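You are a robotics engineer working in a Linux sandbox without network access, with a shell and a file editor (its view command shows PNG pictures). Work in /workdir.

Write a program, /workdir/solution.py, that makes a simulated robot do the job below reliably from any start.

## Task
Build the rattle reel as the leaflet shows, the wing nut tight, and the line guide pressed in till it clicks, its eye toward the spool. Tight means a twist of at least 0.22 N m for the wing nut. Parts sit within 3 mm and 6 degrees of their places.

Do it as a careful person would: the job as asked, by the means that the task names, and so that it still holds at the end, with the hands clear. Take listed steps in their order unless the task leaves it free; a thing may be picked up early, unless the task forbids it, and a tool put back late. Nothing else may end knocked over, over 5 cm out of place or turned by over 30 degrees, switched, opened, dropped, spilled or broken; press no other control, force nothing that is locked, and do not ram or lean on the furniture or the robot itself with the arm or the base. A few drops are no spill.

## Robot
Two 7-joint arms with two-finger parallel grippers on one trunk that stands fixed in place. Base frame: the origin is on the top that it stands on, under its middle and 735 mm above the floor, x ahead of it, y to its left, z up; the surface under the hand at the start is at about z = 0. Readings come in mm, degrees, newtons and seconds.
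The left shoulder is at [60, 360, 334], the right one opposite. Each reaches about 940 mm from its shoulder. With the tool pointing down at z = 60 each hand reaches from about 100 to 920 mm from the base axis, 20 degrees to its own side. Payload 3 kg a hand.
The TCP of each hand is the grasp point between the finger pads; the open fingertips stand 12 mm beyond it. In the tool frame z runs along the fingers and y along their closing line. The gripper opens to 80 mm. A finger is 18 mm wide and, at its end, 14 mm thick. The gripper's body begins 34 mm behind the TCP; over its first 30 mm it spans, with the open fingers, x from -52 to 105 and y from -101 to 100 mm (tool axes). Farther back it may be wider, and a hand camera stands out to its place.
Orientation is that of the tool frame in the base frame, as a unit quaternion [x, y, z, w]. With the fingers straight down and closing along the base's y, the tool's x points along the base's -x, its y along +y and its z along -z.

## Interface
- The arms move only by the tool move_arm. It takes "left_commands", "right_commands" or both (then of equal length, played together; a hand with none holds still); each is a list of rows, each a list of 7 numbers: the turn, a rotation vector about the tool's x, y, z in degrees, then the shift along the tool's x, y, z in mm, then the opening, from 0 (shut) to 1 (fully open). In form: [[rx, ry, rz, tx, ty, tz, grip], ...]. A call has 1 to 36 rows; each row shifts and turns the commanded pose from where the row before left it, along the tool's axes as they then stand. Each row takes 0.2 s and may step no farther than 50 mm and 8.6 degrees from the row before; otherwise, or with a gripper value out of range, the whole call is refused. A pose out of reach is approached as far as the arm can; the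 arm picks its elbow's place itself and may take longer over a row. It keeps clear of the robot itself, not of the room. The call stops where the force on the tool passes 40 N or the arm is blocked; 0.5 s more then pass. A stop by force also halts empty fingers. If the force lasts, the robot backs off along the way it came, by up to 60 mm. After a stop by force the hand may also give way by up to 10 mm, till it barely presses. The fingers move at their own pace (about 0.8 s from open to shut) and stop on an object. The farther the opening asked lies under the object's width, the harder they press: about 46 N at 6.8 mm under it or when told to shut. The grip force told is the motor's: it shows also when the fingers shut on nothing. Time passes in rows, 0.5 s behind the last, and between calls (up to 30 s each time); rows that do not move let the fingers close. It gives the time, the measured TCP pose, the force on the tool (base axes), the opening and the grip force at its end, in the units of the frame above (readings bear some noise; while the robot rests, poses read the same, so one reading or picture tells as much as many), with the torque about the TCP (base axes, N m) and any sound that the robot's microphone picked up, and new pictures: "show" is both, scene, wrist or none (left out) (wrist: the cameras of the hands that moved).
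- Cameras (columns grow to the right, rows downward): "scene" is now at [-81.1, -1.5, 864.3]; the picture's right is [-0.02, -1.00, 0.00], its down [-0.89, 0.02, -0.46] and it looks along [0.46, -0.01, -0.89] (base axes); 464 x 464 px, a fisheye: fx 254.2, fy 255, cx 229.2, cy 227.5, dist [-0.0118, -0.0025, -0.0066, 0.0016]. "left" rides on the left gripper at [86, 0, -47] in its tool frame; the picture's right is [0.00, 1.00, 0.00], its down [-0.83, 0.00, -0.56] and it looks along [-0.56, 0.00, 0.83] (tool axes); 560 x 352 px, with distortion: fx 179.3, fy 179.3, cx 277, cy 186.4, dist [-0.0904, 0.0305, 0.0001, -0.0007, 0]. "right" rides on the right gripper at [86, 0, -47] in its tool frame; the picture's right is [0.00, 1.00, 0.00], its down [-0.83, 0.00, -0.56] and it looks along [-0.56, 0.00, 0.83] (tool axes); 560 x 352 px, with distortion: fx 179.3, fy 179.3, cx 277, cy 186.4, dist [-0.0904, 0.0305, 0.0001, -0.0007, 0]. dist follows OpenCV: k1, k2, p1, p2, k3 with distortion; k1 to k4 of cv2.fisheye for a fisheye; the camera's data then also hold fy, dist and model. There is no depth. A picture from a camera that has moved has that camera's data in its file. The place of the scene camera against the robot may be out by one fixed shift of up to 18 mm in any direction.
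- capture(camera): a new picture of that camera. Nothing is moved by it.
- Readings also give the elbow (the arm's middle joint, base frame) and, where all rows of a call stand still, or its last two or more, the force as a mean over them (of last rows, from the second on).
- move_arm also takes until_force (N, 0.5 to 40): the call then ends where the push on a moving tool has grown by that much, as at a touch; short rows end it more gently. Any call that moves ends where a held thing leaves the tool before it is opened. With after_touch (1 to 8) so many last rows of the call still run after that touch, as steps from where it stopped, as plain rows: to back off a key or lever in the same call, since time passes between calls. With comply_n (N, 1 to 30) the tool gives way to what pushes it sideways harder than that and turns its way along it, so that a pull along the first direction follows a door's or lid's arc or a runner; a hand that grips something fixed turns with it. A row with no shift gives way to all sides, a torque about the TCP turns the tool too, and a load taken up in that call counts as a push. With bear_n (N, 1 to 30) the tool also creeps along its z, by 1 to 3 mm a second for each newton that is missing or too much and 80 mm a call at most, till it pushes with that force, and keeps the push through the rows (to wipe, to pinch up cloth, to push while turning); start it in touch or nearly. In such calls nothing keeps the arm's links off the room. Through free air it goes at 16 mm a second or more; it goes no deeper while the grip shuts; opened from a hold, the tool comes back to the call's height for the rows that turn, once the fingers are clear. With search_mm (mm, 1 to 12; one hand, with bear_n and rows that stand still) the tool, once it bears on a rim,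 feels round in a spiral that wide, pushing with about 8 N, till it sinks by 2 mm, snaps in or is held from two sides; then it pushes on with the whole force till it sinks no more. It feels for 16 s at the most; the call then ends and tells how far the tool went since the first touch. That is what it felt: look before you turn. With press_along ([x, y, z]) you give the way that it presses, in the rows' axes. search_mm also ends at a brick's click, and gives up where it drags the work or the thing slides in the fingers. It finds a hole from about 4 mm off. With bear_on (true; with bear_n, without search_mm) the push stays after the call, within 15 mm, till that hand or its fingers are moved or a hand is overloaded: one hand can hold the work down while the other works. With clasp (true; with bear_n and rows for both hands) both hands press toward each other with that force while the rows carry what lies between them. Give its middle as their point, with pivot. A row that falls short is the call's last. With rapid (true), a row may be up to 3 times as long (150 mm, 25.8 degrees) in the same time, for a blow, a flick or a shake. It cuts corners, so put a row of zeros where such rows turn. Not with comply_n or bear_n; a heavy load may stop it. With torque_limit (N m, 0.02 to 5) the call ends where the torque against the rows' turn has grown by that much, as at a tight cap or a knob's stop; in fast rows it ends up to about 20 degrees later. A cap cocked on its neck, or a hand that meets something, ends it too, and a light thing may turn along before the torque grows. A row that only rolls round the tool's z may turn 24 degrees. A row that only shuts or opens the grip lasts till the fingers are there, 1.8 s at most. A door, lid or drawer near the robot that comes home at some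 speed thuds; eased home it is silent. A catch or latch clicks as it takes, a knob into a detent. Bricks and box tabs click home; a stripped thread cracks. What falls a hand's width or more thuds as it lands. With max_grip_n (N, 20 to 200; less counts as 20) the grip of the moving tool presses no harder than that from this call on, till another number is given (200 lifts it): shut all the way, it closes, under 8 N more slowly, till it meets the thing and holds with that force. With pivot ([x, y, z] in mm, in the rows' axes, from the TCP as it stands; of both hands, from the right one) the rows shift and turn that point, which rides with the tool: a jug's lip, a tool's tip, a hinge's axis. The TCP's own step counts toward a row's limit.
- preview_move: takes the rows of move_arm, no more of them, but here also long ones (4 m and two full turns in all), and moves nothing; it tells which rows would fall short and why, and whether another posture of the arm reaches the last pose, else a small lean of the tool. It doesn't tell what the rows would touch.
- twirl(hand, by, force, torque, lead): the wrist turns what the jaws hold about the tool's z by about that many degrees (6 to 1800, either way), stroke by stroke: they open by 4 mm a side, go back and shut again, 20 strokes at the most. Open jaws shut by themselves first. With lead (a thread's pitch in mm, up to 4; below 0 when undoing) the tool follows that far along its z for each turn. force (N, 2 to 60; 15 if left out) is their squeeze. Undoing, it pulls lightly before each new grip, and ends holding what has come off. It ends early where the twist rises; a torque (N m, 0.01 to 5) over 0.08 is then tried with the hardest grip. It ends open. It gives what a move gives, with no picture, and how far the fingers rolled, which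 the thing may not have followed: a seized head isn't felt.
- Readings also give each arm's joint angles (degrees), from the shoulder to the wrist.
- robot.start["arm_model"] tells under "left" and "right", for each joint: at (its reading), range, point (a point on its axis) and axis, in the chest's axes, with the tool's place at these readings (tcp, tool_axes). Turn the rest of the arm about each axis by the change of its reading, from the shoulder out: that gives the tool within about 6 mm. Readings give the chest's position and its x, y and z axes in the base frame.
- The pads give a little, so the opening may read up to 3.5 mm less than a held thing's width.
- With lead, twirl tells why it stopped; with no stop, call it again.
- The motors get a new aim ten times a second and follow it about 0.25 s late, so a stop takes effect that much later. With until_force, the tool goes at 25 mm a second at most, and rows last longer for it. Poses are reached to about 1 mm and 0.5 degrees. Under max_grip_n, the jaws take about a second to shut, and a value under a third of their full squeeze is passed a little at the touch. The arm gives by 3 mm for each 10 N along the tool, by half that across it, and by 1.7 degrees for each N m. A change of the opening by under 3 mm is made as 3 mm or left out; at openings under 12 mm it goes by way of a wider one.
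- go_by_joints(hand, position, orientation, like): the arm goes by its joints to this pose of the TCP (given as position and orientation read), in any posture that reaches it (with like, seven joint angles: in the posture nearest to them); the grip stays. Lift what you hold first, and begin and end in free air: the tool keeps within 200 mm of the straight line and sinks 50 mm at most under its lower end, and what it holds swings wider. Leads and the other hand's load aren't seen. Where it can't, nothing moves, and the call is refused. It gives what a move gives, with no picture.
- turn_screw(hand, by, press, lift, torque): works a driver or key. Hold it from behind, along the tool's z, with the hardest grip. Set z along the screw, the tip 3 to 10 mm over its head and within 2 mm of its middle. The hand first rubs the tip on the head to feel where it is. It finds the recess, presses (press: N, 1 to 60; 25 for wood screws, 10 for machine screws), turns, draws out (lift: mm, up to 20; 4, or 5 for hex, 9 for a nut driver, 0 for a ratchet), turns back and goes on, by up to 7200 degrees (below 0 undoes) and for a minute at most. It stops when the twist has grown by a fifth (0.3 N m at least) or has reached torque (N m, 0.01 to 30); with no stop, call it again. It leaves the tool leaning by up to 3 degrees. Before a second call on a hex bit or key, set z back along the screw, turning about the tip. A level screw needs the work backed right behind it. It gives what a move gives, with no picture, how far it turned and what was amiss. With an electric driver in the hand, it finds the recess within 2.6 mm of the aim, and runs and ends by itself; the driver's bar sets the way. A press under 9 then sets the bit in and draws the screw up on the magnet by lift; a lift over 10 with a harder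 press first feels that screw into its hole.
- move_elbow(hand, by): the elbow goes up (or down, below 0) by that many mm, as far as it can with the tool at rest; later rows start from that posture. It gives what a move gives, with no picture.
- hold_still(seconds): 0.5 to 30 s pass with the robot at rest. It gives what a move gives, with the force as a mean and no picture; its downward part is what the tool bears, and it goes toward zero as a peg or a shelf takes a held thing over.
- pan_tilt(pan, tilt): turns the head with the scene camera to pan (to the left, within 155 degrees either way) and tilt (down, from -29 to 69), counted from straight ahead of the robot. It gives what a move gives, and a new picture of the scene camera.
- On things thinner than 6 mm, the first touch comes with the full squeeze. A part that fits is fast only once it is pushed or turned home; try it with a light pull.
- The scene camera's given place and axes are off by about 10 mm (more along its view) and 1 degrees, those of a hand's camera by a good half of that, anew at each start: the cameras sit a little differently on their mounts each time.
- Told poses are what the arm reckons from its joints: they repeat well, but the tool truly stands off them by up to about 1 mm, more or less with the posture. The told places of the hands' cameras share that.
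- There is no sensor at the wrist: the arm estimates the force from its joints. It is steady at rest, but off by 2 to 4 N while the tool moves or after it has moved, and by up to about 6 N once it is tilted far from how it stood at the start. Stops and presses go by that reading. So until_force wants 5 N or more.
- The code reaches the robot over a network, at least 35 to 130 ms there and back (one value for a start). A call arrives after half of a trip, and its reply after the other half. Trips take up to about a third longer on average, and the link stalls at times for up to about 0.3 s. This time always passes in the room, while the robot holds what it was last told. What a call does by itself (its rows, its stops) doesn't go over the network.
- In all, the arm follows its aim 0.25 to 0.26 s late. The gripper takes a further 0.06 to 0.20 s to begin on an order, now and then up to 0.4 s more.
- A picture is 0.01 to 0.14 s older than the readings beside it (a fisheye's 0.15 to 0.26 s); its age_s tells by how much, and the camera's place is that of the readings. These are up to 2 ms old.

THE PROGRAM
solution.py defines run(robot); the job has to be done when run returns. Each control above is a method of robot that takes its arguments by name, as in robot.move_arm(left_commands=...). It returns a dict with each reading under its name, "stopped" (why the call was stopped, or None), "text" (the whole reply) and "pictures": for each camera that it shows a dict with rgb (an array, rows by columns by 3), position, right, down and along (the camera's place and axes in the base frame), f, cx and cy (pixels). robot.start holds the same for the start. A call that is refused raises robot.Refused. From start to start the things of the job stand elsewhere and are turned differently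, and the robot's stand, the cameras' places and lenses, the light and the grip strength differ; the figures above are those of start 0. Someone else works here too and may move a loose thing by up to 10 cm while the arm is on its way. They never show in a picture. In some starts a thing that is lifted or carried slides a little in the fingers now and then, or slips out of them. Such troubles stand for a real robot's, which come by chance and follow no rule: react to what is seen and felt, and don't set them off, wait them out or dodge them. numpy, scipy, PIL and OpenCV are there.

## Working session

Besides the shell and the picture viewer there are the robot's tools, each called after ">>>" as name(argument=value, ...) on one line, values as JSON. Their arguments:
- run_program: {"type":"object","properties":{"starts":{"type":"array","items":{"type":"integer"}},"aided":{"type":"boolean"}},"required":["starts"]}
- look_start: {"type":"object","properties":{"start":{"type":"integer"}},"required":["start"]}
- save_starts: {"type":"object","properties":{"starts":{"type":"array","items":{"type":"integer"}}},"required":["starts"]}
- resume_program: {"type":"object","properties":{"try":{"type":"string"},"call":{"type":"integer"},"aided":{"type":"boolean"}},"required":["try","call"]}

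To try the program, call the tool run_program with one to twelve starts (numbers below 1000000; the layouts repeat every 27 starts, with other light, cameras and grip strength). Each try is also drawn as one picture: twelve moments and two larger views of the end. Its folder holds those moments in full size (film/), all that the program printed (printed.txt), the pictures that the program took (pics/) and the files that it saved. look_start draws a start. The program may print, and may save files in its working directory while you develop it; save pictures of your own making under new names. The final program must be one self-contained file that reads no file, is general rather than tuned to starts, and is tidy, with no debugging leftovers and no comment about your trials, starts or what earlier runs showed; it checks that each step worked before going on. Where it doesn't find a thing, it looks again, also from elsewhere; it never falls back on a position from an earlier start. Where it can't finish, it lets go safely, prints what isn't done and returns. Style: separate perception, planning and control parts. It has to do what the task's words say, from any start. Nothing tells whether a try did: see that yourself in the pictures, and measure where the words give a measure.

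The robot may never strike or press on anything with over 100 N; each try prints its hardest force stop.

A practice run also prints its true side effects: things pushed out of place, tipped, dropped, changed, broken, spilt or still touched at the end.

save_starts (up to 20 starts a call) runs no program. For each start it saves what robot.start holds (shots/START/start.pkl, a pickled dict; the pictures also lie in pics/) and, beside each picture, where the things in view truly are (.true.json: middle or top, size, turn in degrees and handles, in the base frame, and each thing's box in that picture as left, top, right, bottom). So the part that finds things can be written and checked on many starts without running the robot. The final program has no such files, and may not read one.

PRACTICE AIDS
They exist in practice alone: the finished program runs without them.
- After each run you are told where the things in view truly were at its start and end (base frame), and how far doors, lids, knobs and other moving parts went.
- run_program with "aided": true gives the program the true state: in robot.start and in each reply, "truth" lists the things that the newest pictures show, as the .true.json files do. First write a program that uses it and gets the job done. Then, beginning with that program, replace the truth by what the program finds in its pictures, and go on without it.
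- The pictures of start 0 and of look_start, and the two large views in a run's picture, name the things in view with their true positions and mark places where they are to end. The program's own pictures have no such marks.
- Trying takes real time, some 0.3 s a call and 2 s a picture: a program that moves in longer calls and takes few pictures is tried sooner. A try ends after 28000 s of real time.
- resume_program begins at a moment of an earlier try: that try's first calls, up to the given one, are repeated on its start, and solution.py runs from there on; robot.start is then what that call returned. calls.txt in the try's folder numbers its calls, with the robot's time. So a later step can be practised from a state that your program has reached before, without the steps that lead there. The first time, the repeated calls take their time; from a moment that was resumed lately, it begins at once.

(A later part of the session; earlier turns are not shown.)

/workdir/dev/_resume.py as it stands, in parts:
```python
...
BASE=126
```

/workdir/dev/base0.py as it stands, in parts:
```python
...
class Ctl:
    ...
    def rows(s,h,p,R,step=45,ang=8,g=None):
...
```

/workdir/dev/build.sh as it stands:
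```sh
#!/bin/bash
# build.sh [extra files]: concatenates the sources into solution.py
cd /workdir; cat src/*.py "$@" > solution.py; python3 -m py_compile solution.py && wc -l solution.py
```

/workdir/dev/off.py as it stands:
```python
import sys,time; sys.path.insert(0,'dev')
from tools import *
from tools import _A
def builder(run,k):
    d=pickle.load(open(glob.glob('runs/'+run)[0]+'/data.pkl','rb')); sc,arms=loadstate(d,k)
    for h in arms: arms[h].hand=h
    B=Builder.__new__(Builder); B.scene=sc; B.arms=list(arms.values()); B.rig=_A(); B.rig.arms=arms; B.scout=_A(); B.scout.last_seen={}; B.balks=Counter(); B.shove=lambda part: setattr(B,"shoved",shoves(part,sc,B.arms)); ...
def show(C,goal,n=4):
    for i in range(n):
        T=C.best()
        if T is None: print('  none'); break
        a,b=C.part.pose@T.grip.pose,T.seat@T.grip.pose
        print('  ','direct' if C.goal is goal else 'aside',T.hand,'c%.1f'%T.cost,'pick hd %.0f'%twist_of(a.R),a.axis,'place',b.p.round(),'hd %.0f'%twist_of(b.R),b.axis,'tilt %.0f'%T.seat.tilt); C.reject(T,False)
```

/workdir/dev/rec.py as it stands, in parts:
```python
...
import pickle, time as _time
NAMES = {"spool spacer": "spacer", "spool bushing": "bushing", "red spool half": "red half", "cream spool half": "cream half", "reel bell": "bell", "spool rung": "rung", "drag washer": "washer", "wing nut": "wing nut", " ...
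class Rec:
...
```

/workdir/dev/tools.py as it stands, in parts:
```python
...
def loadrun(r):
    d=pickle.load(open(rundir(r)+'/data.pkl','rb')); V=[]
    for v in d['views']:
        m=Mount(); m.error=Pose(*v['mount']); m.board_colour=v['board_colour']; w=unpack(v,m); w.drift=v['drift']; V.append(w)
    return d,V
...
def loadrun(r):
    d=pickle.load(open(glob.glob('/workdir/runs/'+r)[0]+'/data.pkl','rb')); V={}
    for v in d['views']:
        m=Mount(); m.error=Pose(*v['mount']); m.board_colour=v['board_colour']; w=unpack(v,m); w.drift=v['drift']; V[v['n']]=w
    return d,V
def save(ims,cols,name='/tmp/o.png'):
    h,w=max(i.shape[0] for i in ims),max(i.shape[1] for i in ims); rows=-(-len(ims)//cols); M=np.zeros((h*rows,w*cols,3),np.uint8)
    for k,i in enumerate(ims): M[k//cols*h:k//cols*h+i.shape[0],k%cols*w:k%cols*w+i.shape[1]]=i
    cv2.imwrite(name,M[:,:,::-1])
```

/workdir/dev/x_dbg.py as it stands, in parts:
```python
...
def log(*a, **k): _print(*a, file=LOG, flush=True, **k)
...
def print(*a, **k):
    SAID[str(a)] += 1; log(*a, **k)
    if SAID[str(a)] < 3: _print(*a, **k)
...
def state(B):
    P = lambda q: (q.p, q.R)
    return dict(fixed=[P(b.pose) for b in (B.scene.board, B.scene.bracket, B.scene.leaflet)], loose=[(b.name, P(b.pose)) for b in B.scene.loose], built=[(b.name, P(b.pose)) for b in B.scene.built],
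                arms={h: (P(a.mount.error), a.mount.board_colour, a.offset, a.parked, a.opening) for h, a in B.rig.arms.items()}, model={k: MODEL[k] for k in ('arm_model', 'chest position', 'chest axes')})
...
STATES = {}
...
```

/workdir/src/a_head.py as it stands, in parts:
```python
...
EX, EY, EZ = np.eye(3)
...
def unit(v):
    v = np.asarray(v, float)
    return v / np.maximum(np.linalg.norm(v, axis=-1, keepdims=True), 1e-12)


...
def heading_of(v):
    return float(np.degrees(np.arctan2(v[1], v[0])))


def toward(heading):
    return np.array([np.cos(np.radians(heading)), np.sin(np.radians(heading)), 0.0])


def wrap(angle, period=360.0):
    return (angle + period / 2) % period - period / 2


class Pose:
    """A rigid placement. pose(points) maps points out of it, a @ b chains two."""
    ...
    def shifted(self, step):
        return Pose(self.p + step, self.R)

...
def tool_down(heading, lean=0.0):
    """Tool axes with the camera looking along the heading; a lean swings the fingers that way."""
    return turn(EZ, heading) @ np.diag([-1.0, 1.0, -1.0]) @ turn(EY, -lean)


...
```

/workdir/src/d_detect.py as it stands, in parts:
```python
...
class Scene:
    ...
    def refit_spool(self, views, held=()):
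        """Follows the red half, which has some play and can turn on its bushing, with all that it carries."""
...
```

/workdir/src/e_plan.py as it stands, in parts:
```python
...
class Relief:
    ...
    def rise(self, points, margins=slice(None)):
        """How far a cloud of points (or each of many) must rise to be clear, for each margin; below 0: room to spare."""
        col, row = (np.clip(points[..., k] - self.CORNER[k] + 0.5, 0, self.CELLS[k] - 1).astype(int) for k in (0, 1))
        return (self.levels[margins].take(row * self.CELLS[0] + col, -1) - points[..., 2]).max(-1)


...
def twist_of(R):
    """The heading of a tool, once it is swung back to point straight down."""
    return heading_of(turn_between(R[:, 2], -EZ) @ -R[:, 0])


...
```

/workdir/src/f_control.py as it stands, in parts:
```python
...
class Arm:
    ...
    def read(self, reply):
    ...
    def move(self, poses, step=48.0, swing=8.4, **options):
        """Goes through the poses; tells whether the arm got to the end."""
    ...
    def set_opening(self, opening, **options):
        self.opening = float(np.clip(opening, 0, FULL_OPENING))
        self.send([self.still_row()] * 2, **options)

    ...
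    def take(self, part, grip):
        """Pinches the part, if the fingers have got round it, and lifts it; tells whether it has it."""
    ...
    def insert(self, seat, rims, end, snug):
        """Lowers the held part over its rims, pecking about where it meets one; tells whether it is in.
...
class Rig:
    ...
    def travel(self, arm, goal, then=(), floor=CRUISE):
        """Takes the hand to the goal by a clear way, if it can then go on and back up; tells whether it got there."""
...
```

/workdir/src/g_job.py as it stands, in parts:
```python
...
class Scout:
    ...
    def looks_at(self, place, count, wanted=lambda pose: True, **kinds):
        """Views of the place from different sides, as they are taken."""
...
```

```bash
cd /workdir; sed -n '/^2 /,$p' runs/069_start361/log.txt | grep -v -E "^ (seen|held)|rung" | cut -c1-170 | head -60; echo ======; grep -v -E "^ (seen|held)" runs/069_start365/log.txt | cut -c1-170 | head -70
```

```text
2 move_away wing nut call 86 t 162 short 0
2 move_away wing nut call 86 t 162 short 0
2 move_away wing nut call 86 t 162 short 0
2 move_away wing nut call 86 t 162 short 0
2 place_part red half call 86 t 162 short 0
 take l c2.2 lean 0 hd 120>-8 fall 8 agr 0.71 moved [1.5 0.9 0.1] w 21.1/22
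3 place_part bell call 106 t 215 short 0
 take l c2.6 lean -19 hd 122>-135 fall 0 agr 0.64 moved [-0.1 -0.   0. ] w 13.1/14
4 place_part bell call 133 t 259 short 0
 take r c3.3 lean -20 hd -21>105 fall 0 agr 0.60 moved [-0.4 -0.3  0. ] w 14.2/14
5 place_part bell call 164 t 305 short 0
 take r c2.3 lean -20 hd -46>-15 fall 0 agr 0.58 moved [-1.1 -0.8  0. ] w 14.1/14
 take l c0.6 lean 0 hd -60>-60 fall 0 agr 0.35 moved [ 0.1 -0.2  0. ] w 8.7/10
 take l c0.0 lean 0 hd -45>-30 fall 0 agr 0.34 moved [ 0.1 -0.2  0. ] w 8.7/10
 take l c0.1 lean 0 hd -15>-61 fall 0 agr 0.44 moved [ 0.1 -0.1  0. ] w 8.7/10
 take l c0.0 lean 0 hd -45>-61 fall 0 agr 0.36 moved [ 0.1 -0.1  0. ] w 8.7/10
 take l c0.5 lean 9 hd -45>-32 fall 0 agr 0.33 moved [ 0.7 -0.7  0. ] w 8.7/10
 take l c0.9 lean 9 hd -15>-105 fall 0 agr 0.26 moved [ 0.3 -0.2  0. ] w 8.7/10
12 place_part cream half call 322 t 533 short 0
  stance 0.70 1 2
  stance 0.69 1 2
  stance 0.90 1 2
  stance 0.85 0 2
  stance 0.87 0 2
  stance 0.90 1 2
 take l c1.9 lean -10 hd -38>-38 fall 0 agr 0.81 moved [ 0.5  0.2 -0.1] w 24.9/26
13 place_part washer call 350 t 571 short 0
 take l c0.7 lean 0 hd -165>-30 fall 2 agr 0.77 moved [ 0.1  0.3 -0. ] w 24.5/26
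14 place_part wing nut call 370 t 598 short 0
 take ASIDE tilt 0>0 l c6.2 lean 0 hd -136>-48 fall 0 agr 0.62 moved [-0.2 -0.9 -0. ] w 38.8/42
  STOP 382 [ 145.8 -173.7  102.5] stopped in row 4 (left hand): the held thing left the tool; the commanded pose is now the 
Trying again: the wing nut slipped out of the fingers.
14 place_part wing nut call 384 t 617 short 0
 search wing nut 3 [(np.float64(0.37), array([ 175., -261.,    8.]), 123)]
 search wing nut 2 []
 search wing nut 7 []
 search wing nut 3 []
 search wing nut 3 []
 search wing nut 3 []
 search wing nut 0 []
 search wing nut 3 []
 search wing nut 0 []
 search wing nut 0 []
 search wing nut 2 []
 search wing nut 0 []
 search wing nut 3 []
 search wing nut 3 []
 search wing nut 3 []
 search wing nut 3 []
 search wing nut 3 []
 search wing nut 3 [(np.float64(0.4), array([ 561., -183.,   12.]), 19)]
 search wing nut 2 []
Trying again: no wing nut lies where a hand can take it.
14 place_part wing nut call 804 t 1090 short 140
 search wing nut 3 [(np.float64(0.38), array([ 168., -256.,   13.]), 23)]
 search wing nut 2 []
 search wing nut 7 []
 search wing nut 3 []
 search wing nut 3 []
 search wing nut 3 []
======
 search red half 7 [(np.float64(0.82), array([ 138., -115.,   34.]), 0), (np.float64(0.35), array([182.,  16.,  35.]), 0)]
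 search cream half 7 [(np.float64(0.89), array([182.,  16.,  24.]), 0)]
 search bell 7 [(np.float64(0.71), array([ 170., -267.,    9.]), 0), (np.float64(0.68), array([ 249., -331.,    9.]), 0), (np.float64(0.44), array([ 296., -118.,   21.]),
 search bell 3 [(np.float64(0.56), array([ 295., -118.,   21.]), 0)]
 search spacer 7 [(np.float64(0.89), array([ 245., -275.,   19.]), 0), (np.float64(0.39), array([ 62., -83.,  24.]), 89)]
 search wing nut 7 [(np.float64(0.72), array([ 414., -311.,   22.]), 0)]
0 place_part spacer call 49 t 92 short 0
 take l c0.5 lean 0 hd -105>-105 fall 51 agr 0.89 moved [-0.1  0.  -0. ] w 22.6/24
1 place_part bushing call 69 t 130 short 0
 take l c2.5 lean 0 hd -90>-105 fall 0 agr 0.48 moved [ 0.3 -0.3  0. ] w 11.8/12
2 move_away wing nut call 89 t 160 short 0
 take ASIDE tilt 0>0 l c8.6 lean 0 hd -151>-90 fall 0 agr 0.65 moved [ 0.  -0.4  0. ] w 3.2/4
2 move_away bell call 106 t 182 short 0
 take ASIDE tilt 0>0 l c9.1 lean 9 hd -140>-75 fall 0 agr 0.79 moved [ 0.3 -0.4  0. ] w 13.5/14
2 place_part red half call 123 t 208 short 0
 take l c1.9 lean 0 hd -93>-127 fall 8 agr 0.82 moved [ 0.1 -0.1 -0. ] w 21.1/22
3 place_part bell call 143 t 239 short 0
 take l c1.8 lean -20 hd -180>-135 fall 0 agr 0.54 moved [-0.6  0.4  0. ] w 13.9/14
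4 place_part bell call 170 t 281 short 0
 take l c2.6 lean 19 hd -146>-75 fall 3 agr 0.70 moved [ 0.4 -0.3  0. ] w 13.9/14
5 place_part bell call 190 t 313 short 0
  missed left 0.0 14 [2.5 0.  7. ] [ 0.   0.  10.5] [-0.3 -0.2 -0.9]
Trying again: the fingers missed the bell.
5 place_part bell call 201 t 328 short 0
 search bell 3 [(np.float64(0.72), array([ 176., -325.,    9.]), 0), (np.float64(0.44), array([ 295., -205.,   63.]), 97)]
  SHOVE right [ 206.9 -340.2   18.9] [ 206.9 -390.2   18.9] [-0.6 -0.3 -0.7]
Trying again: no bell lies where a hand can take it.
5 place_part bell call 232 t 382 short 4
 search bell 0 []
  UNWIND right True
 search bell 7 [(np.float64(0.71), array([ 172., -367.,    9.]), 0), (np.float64(0.31), array([ 289., -231.,   64.]), 0)]
Trying again: no bell lies where a hand can take it.
5 place_part bell call 337 t 474 short 45
 search bell 0 []
 search bell 7 [(np.float64(0.74), array([ 172., -367.,   10.]), 0)]
Trying again: no bell lies where a hand can take it.
5 place_part bell call 427 t 569 short 73
 search bell 0 []
 search bell 7 [(np.float64(0.76), array([ 171., -368.,    9.]), 0), (np.float64(0.31), array([ 288., -231.,   64.]), 0)]
Trying again: no bell lies where a hand can take it.
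5 place_part bell call 522 t 685 short 101
 search bell 0 []
 search bell 7 [(np.float64(0.75), array([ 171., -367.,    9.]), 0), (np.float64(0.34), array([ 288., -231.,   64.]), 0)]
Trying again: no bell lies where a hand can take it.
5 place_part bell call 617 t 796 short 129
 search bell 0 []
 search bell 7 [(np.float64(0.72), array([ 172., -367.,   10.]), 0), (np.float64(0.32), array([ 288., -231.,   64.]), 0)]
Trying again: no bell lies where a hand can take it.
5 place_part bell call 707 t 884 short 157
 search bell 0 []
 search bell 7 [(np.float64(0.75), array([ 171., -367.,    9.]), 0), (np.float64(0.34), array([ 288., -231.,   64.]), 0)]
Trying again: no bell lies where a hand can take it.
5 place_part bell call 802 t 999 short 185
 search bell 0 []
 search bell 7 [(np.float64(0.72), array([ 172., -367.,   10.]), 0), (np.float64(0.34), array([ 288., -231.,   65.]), 0)]
Trying again: no bell lies where a hand can take it.
5 place_part bell call 892 t 1093 short 213
 search bell 0 []
 search bell 7 [(np.float64(0.74), array([ 172., -367.,   10.]), 0), (np.float64(0.32), array([ 288., -231.,   65.]), 0)]
Trying again: no bell lies where a hand can take it.
5 place_part bell call 987 t 1185 short 245
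 search bell 0 []
 search bell 7 [(np.float64(0.7), array([ 171., -367.,    9.]), 0), (np.float64(0.34), array([ 288., -231.,   64.]), 0)]
Trying again: no bell lies where a hand can take it.
5 place_part bell call 1082 t 1299 short 273
 search bell 0 []
 search bell 7 [(np.float64(0.72), array([ 172., -367.,    9.]), 0), (np.float64(0.33), array([ 289., -231.,   64.]), 0)]
Trying again: no bell lies where a hand can take it.
5 place_part bell call 1172 t 1393 short 301
 search bell 0 []
```

```bash
cd /workdir; sed -n '190,203p' runs/069_start365/calls.txt | tr '\n' ';'; cat > dev/t.py <<'E'
from off import *
d,V=loadrun('069_start365')
ims=[]
for n,v in V.items():
    if 185<=n<=232:
        print(n,v.meta['hand'],v.tool.p.round(),'hd %.0f'%twist_of(v.tool.R),v.tool.axis,[(np.round(t['centre'],1).tolist(),t['tilt']) for t in v.meta['truth'] if t['name']=='reel bell' and t['centre'][2]<40])
        ims.append(v.rgb.copy()); cv2.putText(ims[-1],str(n),(5,20),0,.7,(255,255,0),2)
d,V=loadrun('069_start361')
for n,v in V.items():
    if 370<=n<=410:
        print(n,v.meta['hand'],v.tool.p.round(),'hd %.0f'%twist_of(v.tool.R),v.tool.axis,[(np.round(t['centre'],1).tolist(),t['tilt'],t['yaw']) for t in v.meta['truth'] if t['name']=='wing nut'])
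        ims.append(v.rgb.copy()); cv2.putText(ims[-1],str(n),(5,20),0,.7,(255,255,0),2)
save(ims,3)
E
python3 -c "import sys,os;sys.path.insert(0,'dev');exec(open('dev/t.py').read())"
```

```text
190 312.6 s move_arm;191 314.6 s preview_move;192 318.7 s move_arm;193 319.5 s move_arm;194 319.8 s preview_move;195 320.6 s move_arm;196 321.0 s preview_move;197 321.8 s move_arm;198 323.5 s move_arm;199 325.0 s move_arm;200 326.4 s move_arm;201 328.1 s move_arm;202 328.4 s preview_move;203 330.5 s move_arm;190 left [ 297. -188.  151.] hd -75 [ 0.09 -0.34 -0.94] [([249.0, -331.0, 9.0], 0)]
195 left [ 253. -328.   83.] hd 32 [-0.29 -0.18 -0.94] [([249.0, -331.0, 9.0], 0)]
205 left [ 249. -331.  131.] hd -0 [-0.58 -0.   -0.82] [([177.0, -324.0, 9.0], 0)]
209 left [ 249. -331.  130.] hd -120 [-0.09 -0.15 -0.98] [([177.0, -324.0, 9.0], 0)]
213 left [ 249. -331.  130.] hd 150 [-0.15  0.09 -0.98] [([177.0, -324.0, 9.0], 0)]
228 right [ 206. -340.   80.] hd 30 [-0.59 -0.34 -0.73] [([177.0, -324.0, 9.0], 0)]
370 left [ 303. -216.  151.] hd -30 [ 0.03 -0.02 -1.  ] [([137.0, -202.0, 10.0], 0, -28.0)]
375 left [ 137. -203.   82.] hd -136 [ 0.   -0.01 -1.  ] [([137.0, -202.0, 10.0], 0, -28.0)]
388 left [ 145. -173.  131.] hd -90 [-0.   -0.17 -0.98] [([175.0, -250.0, 9.0], 90, 158.0)]
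392 left [ 145. -172.  130.] hd 120 [ 0.29 -0.5  -0.82] [([175.0, -250.0, 9.0], 90, 158.0)]
396 left [ 145. -172.  130.] hd -0 [-0.57 -0.   -0.82] [([175.0, -250.0, 9.0], 90, 158.0)]
400 left [ 176. -260.  138.] hd 90 [ 0.   -0.57 -0.82] [([175.0, -250.0, 9.0], 90, 158.0)]
404 left [ 175. -260.  138.] hd 0 [-0.58 -0.01 -0.82] [([175.0, -250.0, 9.0], 90, 158.0)]
```

View /tmp/o.png

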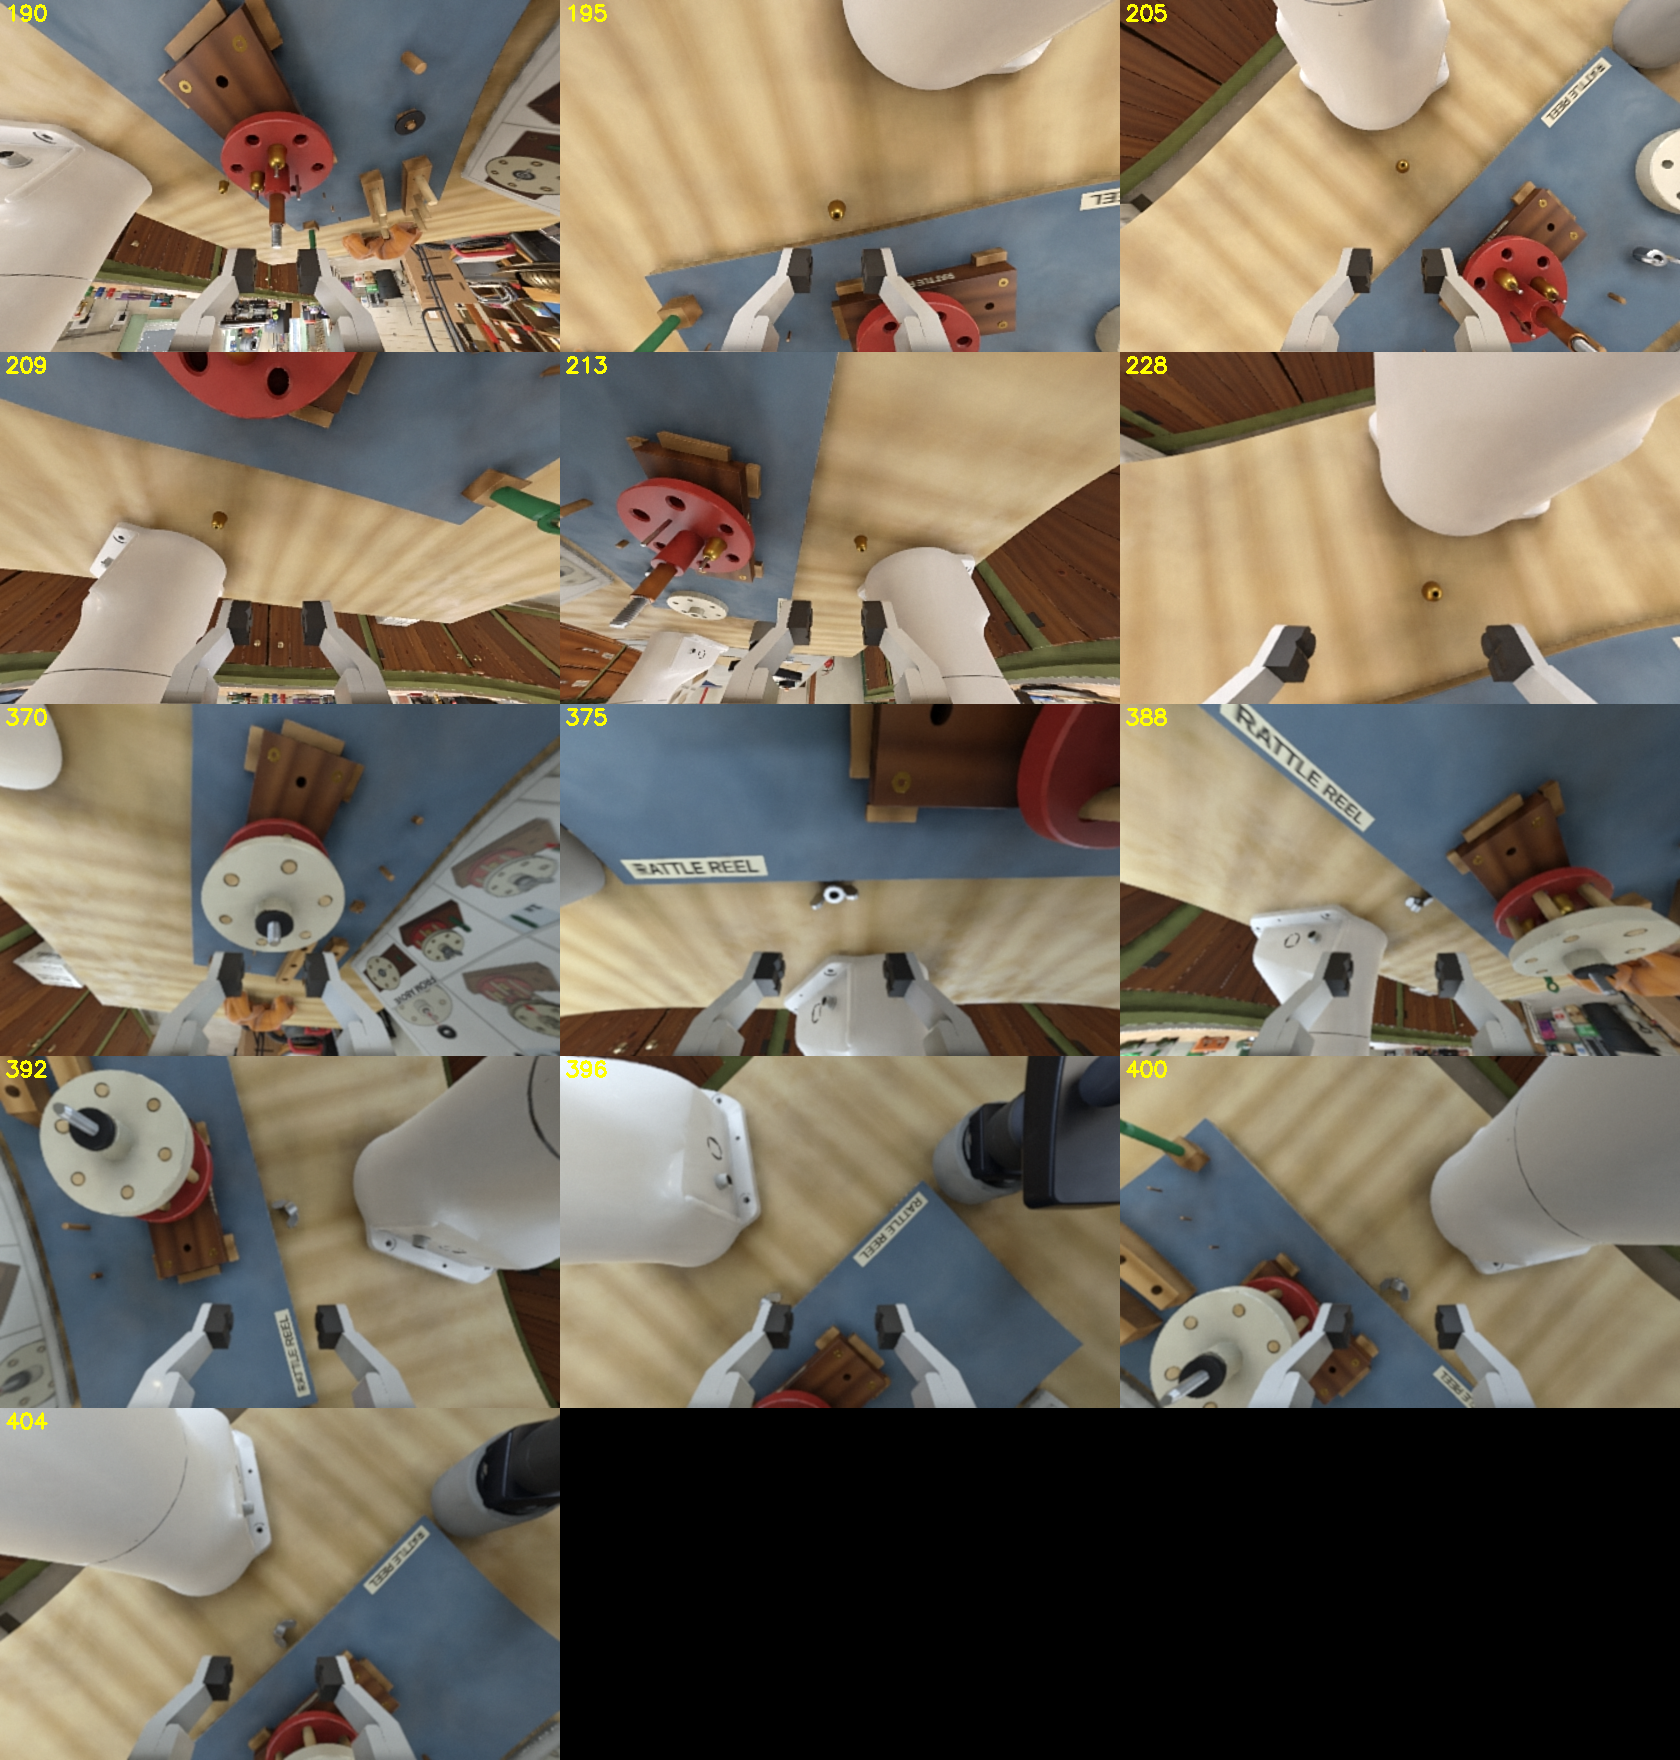

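```bash
cd /workdir; python3 - <<'E'
import glob,re,collections
T=collections.Counter(); S=collections.Counter(); rows=[]
for f in sorted(glob.glob('runs/0[56]*/log.txt')):
    if int(f[5:8])<52: continue
    part=None; key=None
    for l in open(f):
        m=re.match(r'\d+ (place_part|move_away) (.*) call',l)
        if m: part=m[2]; key=None
        m=re.match(r' take( ASIDE)?.* w ([\d.]+)/(\d+)',l)
        if m: key=(part,m[3]); T[key]+=1; last=l
        if 'slipped' in l and key: S[key]+=1; rows.append((f[5:17],part,last.strip()[:110]))
for k in sorted(T): print(k,T[k],S[k])
for r in rows: print(*r)
E
```

```text
('bell', '14') 335 6
('bell', '15') 28 0
('bell', '16') 5 0
('bell', '17') 7 0
('bell', '18') 4 0
('bell', '20') 3 0
('bushing', '12') 99 0
('cream half', '26') 76 1
('guide', '13') 72 0
('red half', '22') 98 2
('rung', '10') 450 1
('spacer', '12') 5 0
('spacer', '24') 96 1
('spacer', '26') 1 0
('washer', '26') 79 7
('wing nut', '18') 78 1
('wing nut', '20') 2 0
('wing nut', '4') 15 3
('wing nut', '41') 61 1
('wing nut', '42') 6 1
052_start233 red half take l c3.7 lean -20 hd -69>173 fall 9 agr 0.77 moved [ 0.9 -0.4  0. ] w 21.1/22
052_start233 red half take l c3.7 lean -20 hd -69>173 fall 9 agr 0.76 moved [-0.3 -0.1  0. ] w 21.1/22
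052_start233 bell take r c3.2 lean -20 hd -25>105 fall 0 agr 0.70 moved [ 0.4 -0.5  0. ] w 14.1/14
057_start216 spacer take l c0.6 lean 0 hd 150>-165 fall 51 agr 0.66 moved [ 0.3 -0.2  0. ] w 23.0/24
057_start235 rung take l c0.6 lean 10 hd -60>-161 fall 0 agr 0.30 moved [ 0.1 -0.1 -0. ] w 8.8/10
057_start236 bell take ASIDE tilt 0>0 r c0.8 lean 0 hd -27>60 fall 0 agr 0.64 moved [ 0.4 -1.8  0. ] w 14.3/14
058_start245 cream half take l c0.1 lean 0 hd -141>-127 fall 0 agr 0.83 moved [0.  0.3 0.1] w 0.0/26
059_start249 bell take l c1.9 lean -19 hd -102>-13 fall 0 agr 0.54 moved [ 1.4 -0.3 -0. ] w 13.7/14
059_start250 wing nut take ASIDE tilt 0>0 l c3.0 lean -20 hd -180>-30 fall 0 agr 0.67 moved [-0.7 -1.3  0. ] w 39.7/41
059_start250 bell take l c1.8 lean -20 hd -150>-135 fall 0 agr 0.54 moved [ 1.9  0.3 -0. ] w 13.0/14
060_start249 bell take l c2.0 lean -19 hd -164>-135 fall 0 agr 0.55 moved [ 0.6 -0.   0. ] w 13.3/14
060_start269 bell take r c2.5 lean -20 hd -116>-13 fall 0 agr 0.78 moved [ 0.1 -1.2  0. ] w 0.0/14
064_start315 wing nut take r c2.4 lean -19 hd -26>30 fall 0 agr 0.77 moved [ 0.  -0.2  0. ] w 16.9/18
064_start320 wing nut take ASIDE tilt 24>0 r c5.1 lean 0 hd 111>61 fall 0 agr 0.66 moved [ 1.1 -0.4  0.8] w 3.2/4
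068_start338 wing nut take ASIDE tilt 0>0 l c4.6 lean -10 hd -149>-120 fall 0 agr 0.71 moved [-0.2 -0.8  0. ] w 0.0/4
068_start338 wing nut take ASIDE tilt 0>0 l c4.4 lean -15 hd -149>0 fall 0 agr 0.66 moved [ 0.1 -0.5  0. ] w 3.2/4
069_start347 washer take l c0.6 lean 0 hd -120>-45 fall 2 agr 0.69 moved [-0.   0.1  0. ] w 23.8/26
069_start361 wing nut take ASIDE tilt 0>0 l c6.2 lean 0 hd -136>-48 fall 0 agr 0.62 moved [-0.2 -0.9 -0. ] w 38.8/42
069_start362 washer take l c0.7 lean 0 hd -180>-75 fall 4 agr 0.67 moved [-0.1  0.1 -0. ] w 24.9/26
069_start362 washer take l c1.6 lean 0 hd -60>-90 fall 0 agr 0.70 moved [ 0.4  0.2 -0. ] w 0.0/26
069_start362 washer take l c1.6 lean 0 hd -60>-90 fall 0 agr 0.71 moved [ 0.1 -0.  -0. ] w 0.0/26
069_start362 washer take l c1.4 lean 0 hd -45>-90 fall 0 agr 0.68 moved [ 0.4 -0.  -0. ] w 0.0/26
069_start362 washer take l c1.3 lean 0 hd -75>-90 fall 0 agr 0.71 moved [ 0.3 -0.3 -0. ] w 0.0/26
069_start362 washer take l c2.0 lean 0 hd -135>-75 fall 0 agr 0.57 moved [-0.8  0.3 -0. ] w 23.8/26
```

```bash
cd /workdir; cat dev/x_drop.py; echo; cat dev/resume.py; echo; cat dev/rec.py; cat src/a_head.py | sed -n 1,280p
```

```text
# ---- development: forced drops
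_rng = np.random.default_rng(globals().get('SEED', 0)); _left = Counter(DROPS)
_drive = Rig.drive
def _drop_drive(rig, arm, goal, then, floor):
    if arm.held is None or _left[arm.held.name] <= 0 or getattr(rig, 'no_drop', False): return _drive(rig, arm, goal, then, floor)
    for way in rig.ways(arm, arm.aim, arm.joints, goal, arm.cloud(), floor):
        if arm.can_follow(way):
            _left[arm.held.name] -= 1; rig.no_drop = True
            rows = arm.rows_through(way); k = int(_rng.integers(0, min(len(rows), 30))); rows = rows[:k + 2]
            for r, _ in rows[k:]: r[6] = (arm.width + 6) / 80
            arm.send([r for r, _ in rows]); arm.aim = rows[-1][1]; o = arm.opening; arm.set_opening(arm.grip.width + 8); arm.set_opening(0); arm.look()
            name = arm.held.name
            print(' DROP', name, k, arm.pose.p.round(), [(np.round(t['centre']), round(t['tilt'])) for t in arm.robot.truth if NAMES.get(t['name']) == name and not any(np.linalg.norm(b.middle - t['centre']) < 8 for b in rig.scene.loose + rig.scene.built if b.name == name)])
            return False
    return False
Rig.drive = _drop_drive
hook(Builder, 'fit_part', lambda B, *a: setattr(B.rig, 'no_drop', False))

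import pickle,sys,glob,zlib,base64,os
r=sorted(glob.glob('/workdir/runs/'+sys.argv[1]+'*'))[0]; k=sys.argv[2]; k=int(k) if k.isdigit() else k
n,S=pickle.load(open(r+'/data.pkl','rb'))['states'][k]
open('/workdir/dev/_resume.py','w').write('RESUME=%r\nBASE=%d\n'%(base64.b64encode(zlib.compress(pickle.dumps((k,S)))),n))
os.system('/workdir/dev/build.sh dev/rec.py dev/x_dbg.py dev/_resume.py '+' '.join(sys.argv[3:]))
print(os.path.basename(r),'call',n)



# ---- development recorder
import pickle, time as _time
NAMES = {"spool spacer": "spacer", "spool bushing": "bushing", "red spool half": "red half", "cream spool half": "cream half", "reel bell": "bell", "spool rung": "rung", "drag washer": "washer", "wing nut": "wing nut", "line guide": "guide"}
class Rec:
    def __init__(s, robot):
        s._r = robot; s.start = robot.start; s.Refused = robot.Refused; s.n = 0; s.truth = robot.start.get("truth"); s.last = robot.start; s.spent = {}; s.previews = []; s.short = 0
    def __getattr__(s, name):
        f = getattr(s._r, name)
        def call(*a, **k):
            t = _time.time(); r = f(*a, **k); s.n += 1
            key = name + ('+pic' if r.get('pictures') else ''); c = s.spent.setdefault(key, [0, 0.]); c[0] += 1; c[1] += _time.time() - t
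            if r.get("truth"): s.truth = r["truth"]
            if name == 'preview_move':
                h = list(k)[0][:-9]; s.previews.append((h, s.last[h + '_position'], s.last[h + '_orientation'], s.last[h + '_joint angles'], list(k.values())[0], r['text'])); s.short += 'fall short' in r['text']
            elif 'time' in r:
                s.last = r
                odd = [l for l in r['text'].split('\n') if l and not l.startswith(('left', 'right', 'time', 'chest', 'head', 'stopped in', 'stops so far', 'hardest'))]
                if odd: log('  ODD', s.n, odd, [q for q in r if not q.startswith(('left', 'right', 'time', 'chest', 'head', 'stopped', 'text', 'truth', 'pictures'))])
                if 'out of reach' in r['text']: print('  REACH', s.n, r['text'][:200].replace('\n', ' | '))
            return r
        return call
def pack(view, **k):
    return dict(jpg=cv2.imencode('.png', view.rgb)[1], focal=view.focal, centre=view.centre, dist=view.dist, tool=(view.tool.p, view.tool.R), opening=view.opening, **k)
"""Builds the rattle reel with two arms.

The file has five parts: the kit's shapes, perception, planning, control and the job itself.
Lengths are in mm, forces in N, angles in degrees; poses are in the robot's base frame.
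"""
import copy
import functools
import itertools
from collections import Counter
from typing import NamedTuple

import cv2
import numpy as np
from scipy.ndimage import maximum_filter1d
from scipy.spatial.transform import Rotation

# ======================================================================================
# Geometry
# ======================================================================================

EX, EY, EZ = np.eye(3)
HANDS = ("left", "right")


def unit(v):
    v = np.asarray(v, float)
    return v / np.maximum(np.linalg.norm(v, axis=-1, keepdims=True), 1e-12)


def turn(axis, degrees):
    return Rotation.from_rotvec(unit(axis) * np.radians(degrees)).as_matrix()


def turn_between(a, b):
    """The least rotation that takes direction a to direction b."""
    axis = np.cross(a, b)
    if np.linalg.norm(axis) < 1e-9:
        axis = np.cross(a, EX if abs(a[0]) < 0.9 else EY)
    return turn(axis, angle_between(a, b))


def angle_between(a, b):
    return float(np.degrees(np.arccos(np.clip(unit(a) @ unit(b), -1, 1))))


def heading_of(v):
    return float(np.degrees(np.arctan2(v[1], v[0])))


def toward(heading):
    return np.array([np.cos(np.radians(heading)), np.sin(np.radians(heading)), 0.0])


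def wrap(angle, period=360.0):
    return (angle + period / 2) % period - period / 2


class Pose:
    """A rigid placement. pose(points) maps points out of it, a @ b chains two."""

    def __init__(self, p=(0, 0, 0), R=None):
        self.p = np.array(p, float)
        self.R = np.eye(3) if R is None else np.array(R, float)

    def __call__(self, points):
        return np.asarray(points, float) @ self.R.T + self.p

    def __matmul__(self, other):
        return Pose(self(other.p), self.R @ other.R)

    def local(self, points):
        return (np.asarray(points, float) - self.p) @ self.R

    def inverse(self):
        return Pose(-self.p @ self.R, self.R.T)

    def shifted(self, step):
        return Pose(self.p + step, self.R)

    def turned(self, R, about=None):
        about = self.p if about is None else about
        return Pose(about + R @ (self.p - about), R @ self.R)

    @property
    def axis(self):
        return self.R[:, 2]

    @property
    def yaw(self):
        return heading_of(self.R[:, 0])

    @property
    def tilt(self):
        return angle_between(self.axis, EZ)


def upright(p, yaw=0.0):
    return Pose(p, turn(EZ, yaw))


def tool_down(heading, lean=0.0):
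    """Tool axes with the camera looking along the heading; a lean swings the fingers that way."""
    return turn(EZ, heading) @ np.diag([-1.0, 1.0, -1.0]) @ turn(EY, -lean)


class Shape:
    """Edges that a thing shows and the solids that it fills, in its own frame."""

    def __init__(self):
        self.rings, self.walls, self.lines = [], [], []
        self.cylinders, self.boxes = [], []

    def ring(self, r, z, at=(0, 0), dark=False, frame=None):
        self.rings.append(((frame or Pose()) @ Pose([*at, z]), r, dark))
        return self

    def wall(self, r0, z0, r1, z1, at=(0, 0)):
        self.walls.append((np.array([*at, 0.0]), r0, z0, r1, z1))
        return self

    def line(self, *corners):
        corners = np.array(corners, float)
        self.lines += zip(corners[:-1], corners[1:])
        return self

    def solid_cylinder(self, r, z0, z1, at=(0, 0), frame=None):
        self.cylinders.append(((frame or Pose()) @ Pose([*at, (z0 + z1) / 2]), r, (z1 - z0) / 2))
        return self

    def solid_box(self, low, high, frame=None):
        low, high = np.minimum(low, high), np.maximum(low, high)
        self.boxes.append(((frame or Pose()) @ Pose((low + high) / 2), (high - low) / 2))
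        return self

    def cylinder(self, r, z0, z1, at=(0, 0), foot=True):
        if foot:
            self.ring(r, z0, at)
        return self.ring(r, z1, at).wall(r, z0, r, z1, at).solid_cylinder(r, z0, z1, at)

    def block(self, low, high):
        (x0, y0, _), (x1, y1, z) = low, high
        return self.line((x0, y0, z), (x1, y0, z), (x1, y1, z), (x0, y1, z), (x0, y0, z)).solid_box(low, high)

    def edges(self, eye):
        """Points on the edges seen from the eye, their tangents, and 1 where the inside is dark."""
        points, tangents, dark = [np.zeros((0, 3))], [np.zeros((0, 3))], [np.zeros(0)]
        for frame, r, is_dark in self.rings:
            a = np.linspace(0, 2 * np.pi, int(np.clip(5 * r, 16, 120)), endpoint=False)
            points.append(frame(r * np.c_[np.cos(a), np.sin(a), 0 * a]))
            tangents.append(np.c_[-np.sin(a), np.cos(a), 0 * a] @ frame.R.T)
            dark.append(np.full(len(a), float(is_dark)))
        segments = list(self.lines)
        for centre, r0, z0, r1, z1 in self.walls:
            gap = eye - centre
            r_at_eye = r0 + (r1 - r0) * (gap[2] - z0) / (z1 - z0)
            spread = np.degrees(np.arccos(np.clip(r_at_eye / max(np.hypot(*gap[:2]), 1e-6), -1, 1)))
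            for side in (-1, 1):
                out = toward(heading_of(gap) + side * spread)
                segments.append((centre + r0 * out + z0 * EZ, centre + r1 * out + z1 * EZ))
        for k, (a, b) in enumerate(segments):
            length = np.linalg.norm(b - a)
            count = int(np.clip(length / (1.2 if k >= len(self.lines) or length < 30 else 3.0), 3, 70))
            points.append(a + np.outer((np.arange(count) + 1) / (count + 1), b - a))
            tangents.append(np.tile(unit(b - a), (count, 1)))
            dark.append(np.zeros(count))
        return np.vstack(points), np.vstack(tangents), np.concatenate(dark)

    def spheres(self):
        """Middles and radii of spheres round the solids, the boxes first."""
        return (np.array([solid[0].p for solid in self.boxes + self.cylinders]).reshape(-1, 3),
                np.array([np.linalg.norm(half) for _, half in self.boxes] +
                         [np.hypot(r, half) for _, r, half in self.cylinders]))

    def hides(self, eye, points, grow=0.0):
        """Which of the points lie behind or inside this shape's solids."""
        hidden = np.zeros(len(points), bool)
        middles, radii = self.spheres[0] - eye, self.spheres[1] + 2 * abs(grow)
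        near = (middles ** 2).sum(1) - (unit(points - eye) @ middles.T) ** 2 < radii ** 2
        for k in np.flatnonzero(near.any(0)):
            frame, *size = (self.boxes + self.cylinders)[k]
            start = frame.local(eye)
            way = frame.local(points[near[:, k]]) - start + 1e-9
            t0, t1 = (-size[-1] - grow - start) / way, (size[-1] + grow - start) / way
            enter, leave = np.minimum(t0, t1), np.maximum(t0, t1)
            if len(size) == 2:
                a, b = (way[:, :2] ** 2).sum(1), way[:, :2] @ start[:2]
                root = np.sqrt(np.maximum(b * b - a * (start[:2] @ start[:2] - (size[0] + grow) ** 2), 0))
                enter[:, :2], leave[:, :2] = ((-b - root) / a)[:, None], ((-b + root) / a)[:, None]
            hidden[near[:, k]] |= np.maximum(enter.max(1), 0) < np.minimum(leave.min(1), 1)
        return hidden

    def hulls(self):
        """For each solid, the corner points that span it."""
        signs = np.array(list(itertools.product((-1, 1), repeat=3)))
        rim = np.array([toward(a) + side * EZ for a in range(0, 360, 15) for side in (-1, 1)])
        return ([frame(signs * half) for frame, half in self.boxes] +
                [frame(rim * [r, r, half]) for frame, r, half in self.cylinders])

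    def corners(self):
        return np.vstack(self.hulls)

    def creases(self):
        """Points along all the edges of the boxes."""
        lines = [np.linspace(a, b, int(np.linalg.norm(b - a)) + 2) for hull in self.hulls[:len(self.boxes)]
                 for (i, a), (k, b) in itertools.combinations(enumerate(hull), 2) if i ^ k in (1, 2, 4)]
        return np.vstack([np.zeros((0, 3)), *lines])

    @property
    def middle(self):
        return (self.corners.min(0) + self.corners.max(0)) / 2

    @property
    def radius(self):
        return np.linalg.norm(self.corners - self.middle, axis=1).max()

    def skin(self, step):
        """Points on the faces of the solids, at most a step apart."""
        def ticks(half):
            return np.linspace(-half, half, int(2 * half / step) + 2)

        points = []
        for frame, half in self.boxes:
            q = np.stack(np.meshgrid(*map(ticks, half)), -1).reshape(-1, 3)
            points.append(frame(q[(np.abs(q) > half - 1e-6).any(1)]))
        for frame, r, half in self.cylinders:
            around = np.array([toward(a) for a in np.linspace(0, 360, int(6.3 * r / step) + 6, endpoint=False)])
            points += [frame(r * around + z * EZ) for z in ticks(half)]
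            points += [frame(x * around + z * EZ) for z in (-half, half) for x in np.arange(step / 2, r, step)]
        return np.vstack(points)

    def distance(self, points):
        """Signed distance of the points from this shape's solids."""
        best = np.full(len(points), np.inf)
        gaps = [np.abs(frame.local(points)) - half for frame, half in self.boxes]
        for frame, r, half in self.cylinders:
            q = frame.local(points)
            gaps.append(np.c_[np.hypot(q[:, 0], q[:, 1]) - r, np.abs(q[:, 2]) - half])
        for gap in gaps:
            best = np.minimum(best, np.linalg.norm(np.maximum(gap, 0), axis=1) + np.minimum(gap.max(1), 0))
        return best


class Body:
    """A shape at a pose."""

    def __init__(self, shape, pose, name=""):
        self.shape, self.pose, self.name = shape, pose, name

    def at(self, pose):
        return Body(self.shape, pose, self.name)

    @property
    def middle(self):
        return self.pose(self.shape.middle)

    @property
    def lowest(self):
        return self.pose(self.shape.corners)[:, 2].min()

    @property
    def highest(self):
        return self.pose(self.shape.corners)[:, 2].max()

    def hides(self, eye, points, grow=0.0):
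        return self.shape.hides(self.pose.local(eye), self.pose.local(points), grow)

    def distance(self, points):
        return self.shape.distance(self.pose.local(points))


def resting(shape, place, R):
    """The pose of a shape that is turned so, with its middle over the place and its lowest point on it."""
    body = Body(shape, Pose(place - R @ shape.middle, R))
    return body.pose.shifted((place[2] - body.lowest) * EZ)
```

```bash
cd /workdir; cat > dev/x_lean.py <<'E'

def experiment(B):
    sc, rig = B.scene, B.rig; rng = np.random.default_rng(BASE); arm = rig.arms['left']
    rungs = [b for b in sc.built if b.name == 'rung']
    for k in range(5):
        for ahead in (30, -15):
            n0 = ROBOT.n; st = state(B)
            views = list(B.scout.looks_at(sc.axle + 70 * EZ, 2, heights=(68,), leans=(-35,), ahead=ahead))
            STATES['i%d' % n0] = (n0, dict(st, ahead=ahead, last=ROBOT.n))
        sc.refit_spool(views)
        T = [t for t in ROBOT.truth if t['name'] == 'spool rung']
        print(k, [t['tilt'] for t in T])
        if k == 4: break
        for i in rng.choice(6, 3, replace=False):
            r = rungs[i]; t = min(T, key=lambda t: np.linalg.norm(np.array(t['centre']) - r.middle))
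            foot = r.pose([0, 0, 4]); top = foot + 41 * unit(np.array(t['centre']) - foot)
            hd = heading_of(r.pose.p - sc.axle); hd = hd if abs(wrap(hd + 60)) < 90 else hd + 180
            pose = Pose([*top[:2], r.pose.p[2] + 55], tool_down(hd)); arm.opening = 24
            if rig.travel(arm, pose.shifted(50 * EZ), [pose]):
                arm.move([pose], step=10.0); arm.set_opening(9)
                goal = foot + rng.uniform(4, 11) * toward(rng.uniform(0, 360))
                arm.move([Pose([*goal[:2], pose.p[2]], pose.R)], step=2.0, until_force=8); arm.set_opening(24); arm.rise(50, 20.0)
E
python3 dev/resume.py 069_start345 12 dev/x_lean.py
```

```text
2738 solution.py
069_start345 call 373
```

>>> resume_program(try="069_start345", call=373, aided=true)

```text
start 345: the program ran to its end; ended at 828 s after 179 calls; force stops 0; side effects: none; picture: runs/070_start345/film.png
truly, at the start (base frame, mm): spool spacer middle [221.0, -260.0, 18.0], turned 43.0 degrees; spool bushing middle [377.0, -111.0, 47.0], turned -45.0 degrees; red spool half middle [144.0, -69.0, 34.0], turned -45.0 degrees; cream spool half middle [238.0, 26.0, 24.0], turned -45.0 degrees; reel bell middle [162.0, -261.0, 9.0], turned -127.0 degrees; reel bell middle [576.0, -249.0, 21.0], turned -111.0 degrees; reel bell middle [252.0, -356.0, 7.0], turned -64.0 degrees; spool rung middle [451.0, -249.0, 42.0], turned -45.0 degrees; spool rung middle [487.0, -284.0, 42.0], turned -45.0 degrees; spool rung middle [522.0, -320.0, 42.0], turned -45.0 degrees; spool rung middle [490.0, -210.0, 42.0], turned -45.0 degrees; spool rung middle [525.0, -245.0, 42.0], turned -45.0 degrees; spool rung middle [561.0, -281.0, 42.0], turned -45.0 degrees;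 drag washer middle [419.0, -153.0, 22.0], turned -45.0 degrees; wing nut middle [354.0, -303.0, 22.0], turned -50.0 degrees; line guide middle [430.0, -411.0, 49.0], turned -45.0 degrees
truly, at the end (base frame, mm): spool bushing middle [304.0, -214.0, 78.0], turned -50.0 degrees; red spool half middle [304.0, -215.0, 65.0], turned -50.0 degrees; cream spool half middle [238.0, 26.0, 24.0], turned -45.0 degrees; reel bell middle [300.0, -194.0, 64.0], turned -91.0 degrees; reel bell middle [325.0, -222.0, 64.0], turned -162.0 degrees; reel bell middle [288.0, -229.0, 64.0], turned -121.0 degrees; spool rung middle [318.0, -179.0, 73.0], turned -71.0 degrees; spool rung middle [280.0, -185.0, 73.0], turned -55.0 degrees; spool rung middle [337.0, -212.0, 73.0], turned -104.0 degrees; spool rung middle [291.0, -251.0, 73.0], turned -97.0 degrees; spool rung middle [328.0, -244.0, 73.0], turned -76.0 degrees; drag washer middle [419.0, -153.0, 22.0], turned -45.0 degrees; wing nut middle [285.0, -61.0, 22.0], turned -30.0 degrees; reel leaflet middle [523.0, 13.0, 133.0], turned -43.0 degrees
0 [17, 0, 0, 0, 0, 0]
1 [15, 10, 0, 0, 14, 12]
2 [0, 17, 14, 14, 17, 17]
3 [16, 17, 17, 16, 0, 14]
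4 [0, 0, 15, 0, 15, 0]
END call 552 t 828 short 0 6
```

```bash
cd /workdir; python3 dev/resume.py 069_start362 12 dev/x_lean.py
```

```text
2738 solution.py
069_start362 call 398
```

>>> resume_program(try="069_start362", call=398, aided=true)

```text
start 362: the program ran to its end; ended at 869 s after 179 calls; force stops 0; side effects: none; picture: runs/071_start362/film.png
truly, at the start (base frame, mm): spool spacer middle [192.0, -129.0, 18.0], turned -110.0 degrees; spool bushing middle [377.0, -111.0, 47.0], turned -45.0 degrees; red spool half middle [105.0, -176.0, 31.0], turned -142.0 degrees; cream spool half middle [173.0, 67.0, 24.0], turned 134.0 degrees; reel bell middle [560.0, -344.0, 9.0], turned 24.0 degrees; reel bell middle [296.0, -47.0, 21.0], turned -35.0 degrees; reel bell middle [308.0, -304.0, 21.0], turned -142.0 degrees; spool rung middle [451.0, -249.0, 42.0], turned -45.0 degrees; spool rung middle [487.0, -284.0, 42.0], turned -45.0 degrees; spool rung middle [522.0, -320.0, 42.0], turned -45.0 degrees; spool rung middle [490.0, -210.0, 42.0], turned -45.0 degrees; spool rung middle [525.0, -245.0, 42.0], turned -45.0 degrees; spool rung middle [561.0, -281.0, 42.0], turned -45.0 degrees; drag washer middle [419.0, -153.0, 22.0], turned -45.0 degrees; wing nut middle [470.0, -163.0, 22.0], turned -153.0 degrees; line guide middle [430.0, -411.0, 49.0], turned -45.0 degrees
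truly, at the end (base frame, mm): spool bushing middle [304.0, -215.0, 78.0], turned -106.0 degrees; red spool half middle [304.0, -215.0, 65.0], turned -68.0 degrees; cream spool half middle [172.0, 67.0, 24.0], turned 134.0 degrees; reel bell middle [321.0, -229.0, 64.0], turned 29.0 degrees; reel bell middle [284.0, -223.0, 64.0], turned 135.0 degrees; reel bell middle [307.0, -194.0, 64.0], turned 45.0 degrees; spool rung middle [318.0, -251.0, 73.0], turned -74.0 degrees; spool rung middle [267.0, -210.0, 73.0], turned 8.0 degrees; spool rung middle [290.0, -180.0, 73.0], turned -94.0 degrees; spool rung middle [280.0, -245.0, 73.0], turned -143.0 degrees; spool rung middle [323.0, -188.0, 73.0], turned -115.0 degrees; drag washer middle [417.0, -153.0, 22.0], turned -56.0 degrees; wing nut middle [226.0, -33.0, 22.0], turned 119.0 degrees; line guide middle [429.0, -411.0, 49.0], turned -45.0 degrees
0 [0, 0, 0, 0, 0, 0]
1 [10, 12, 10, 11, 0, 0]
2 [0, 0, 14, 17, 0, 13]
3 [10, 0, 17, 0, 0, 17]
4 [0, 0, 0, 0, 0, 15]
END call 577 t 869 short 0 6
```

```bash
cd /workdir; ls runs | tail -3; python3 dev/resume.py 069_start361 12 dev/x_lean.py
```

```text
069_start367
070_start345
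071_start362
2738 solution.py
069_start361 call 322
```

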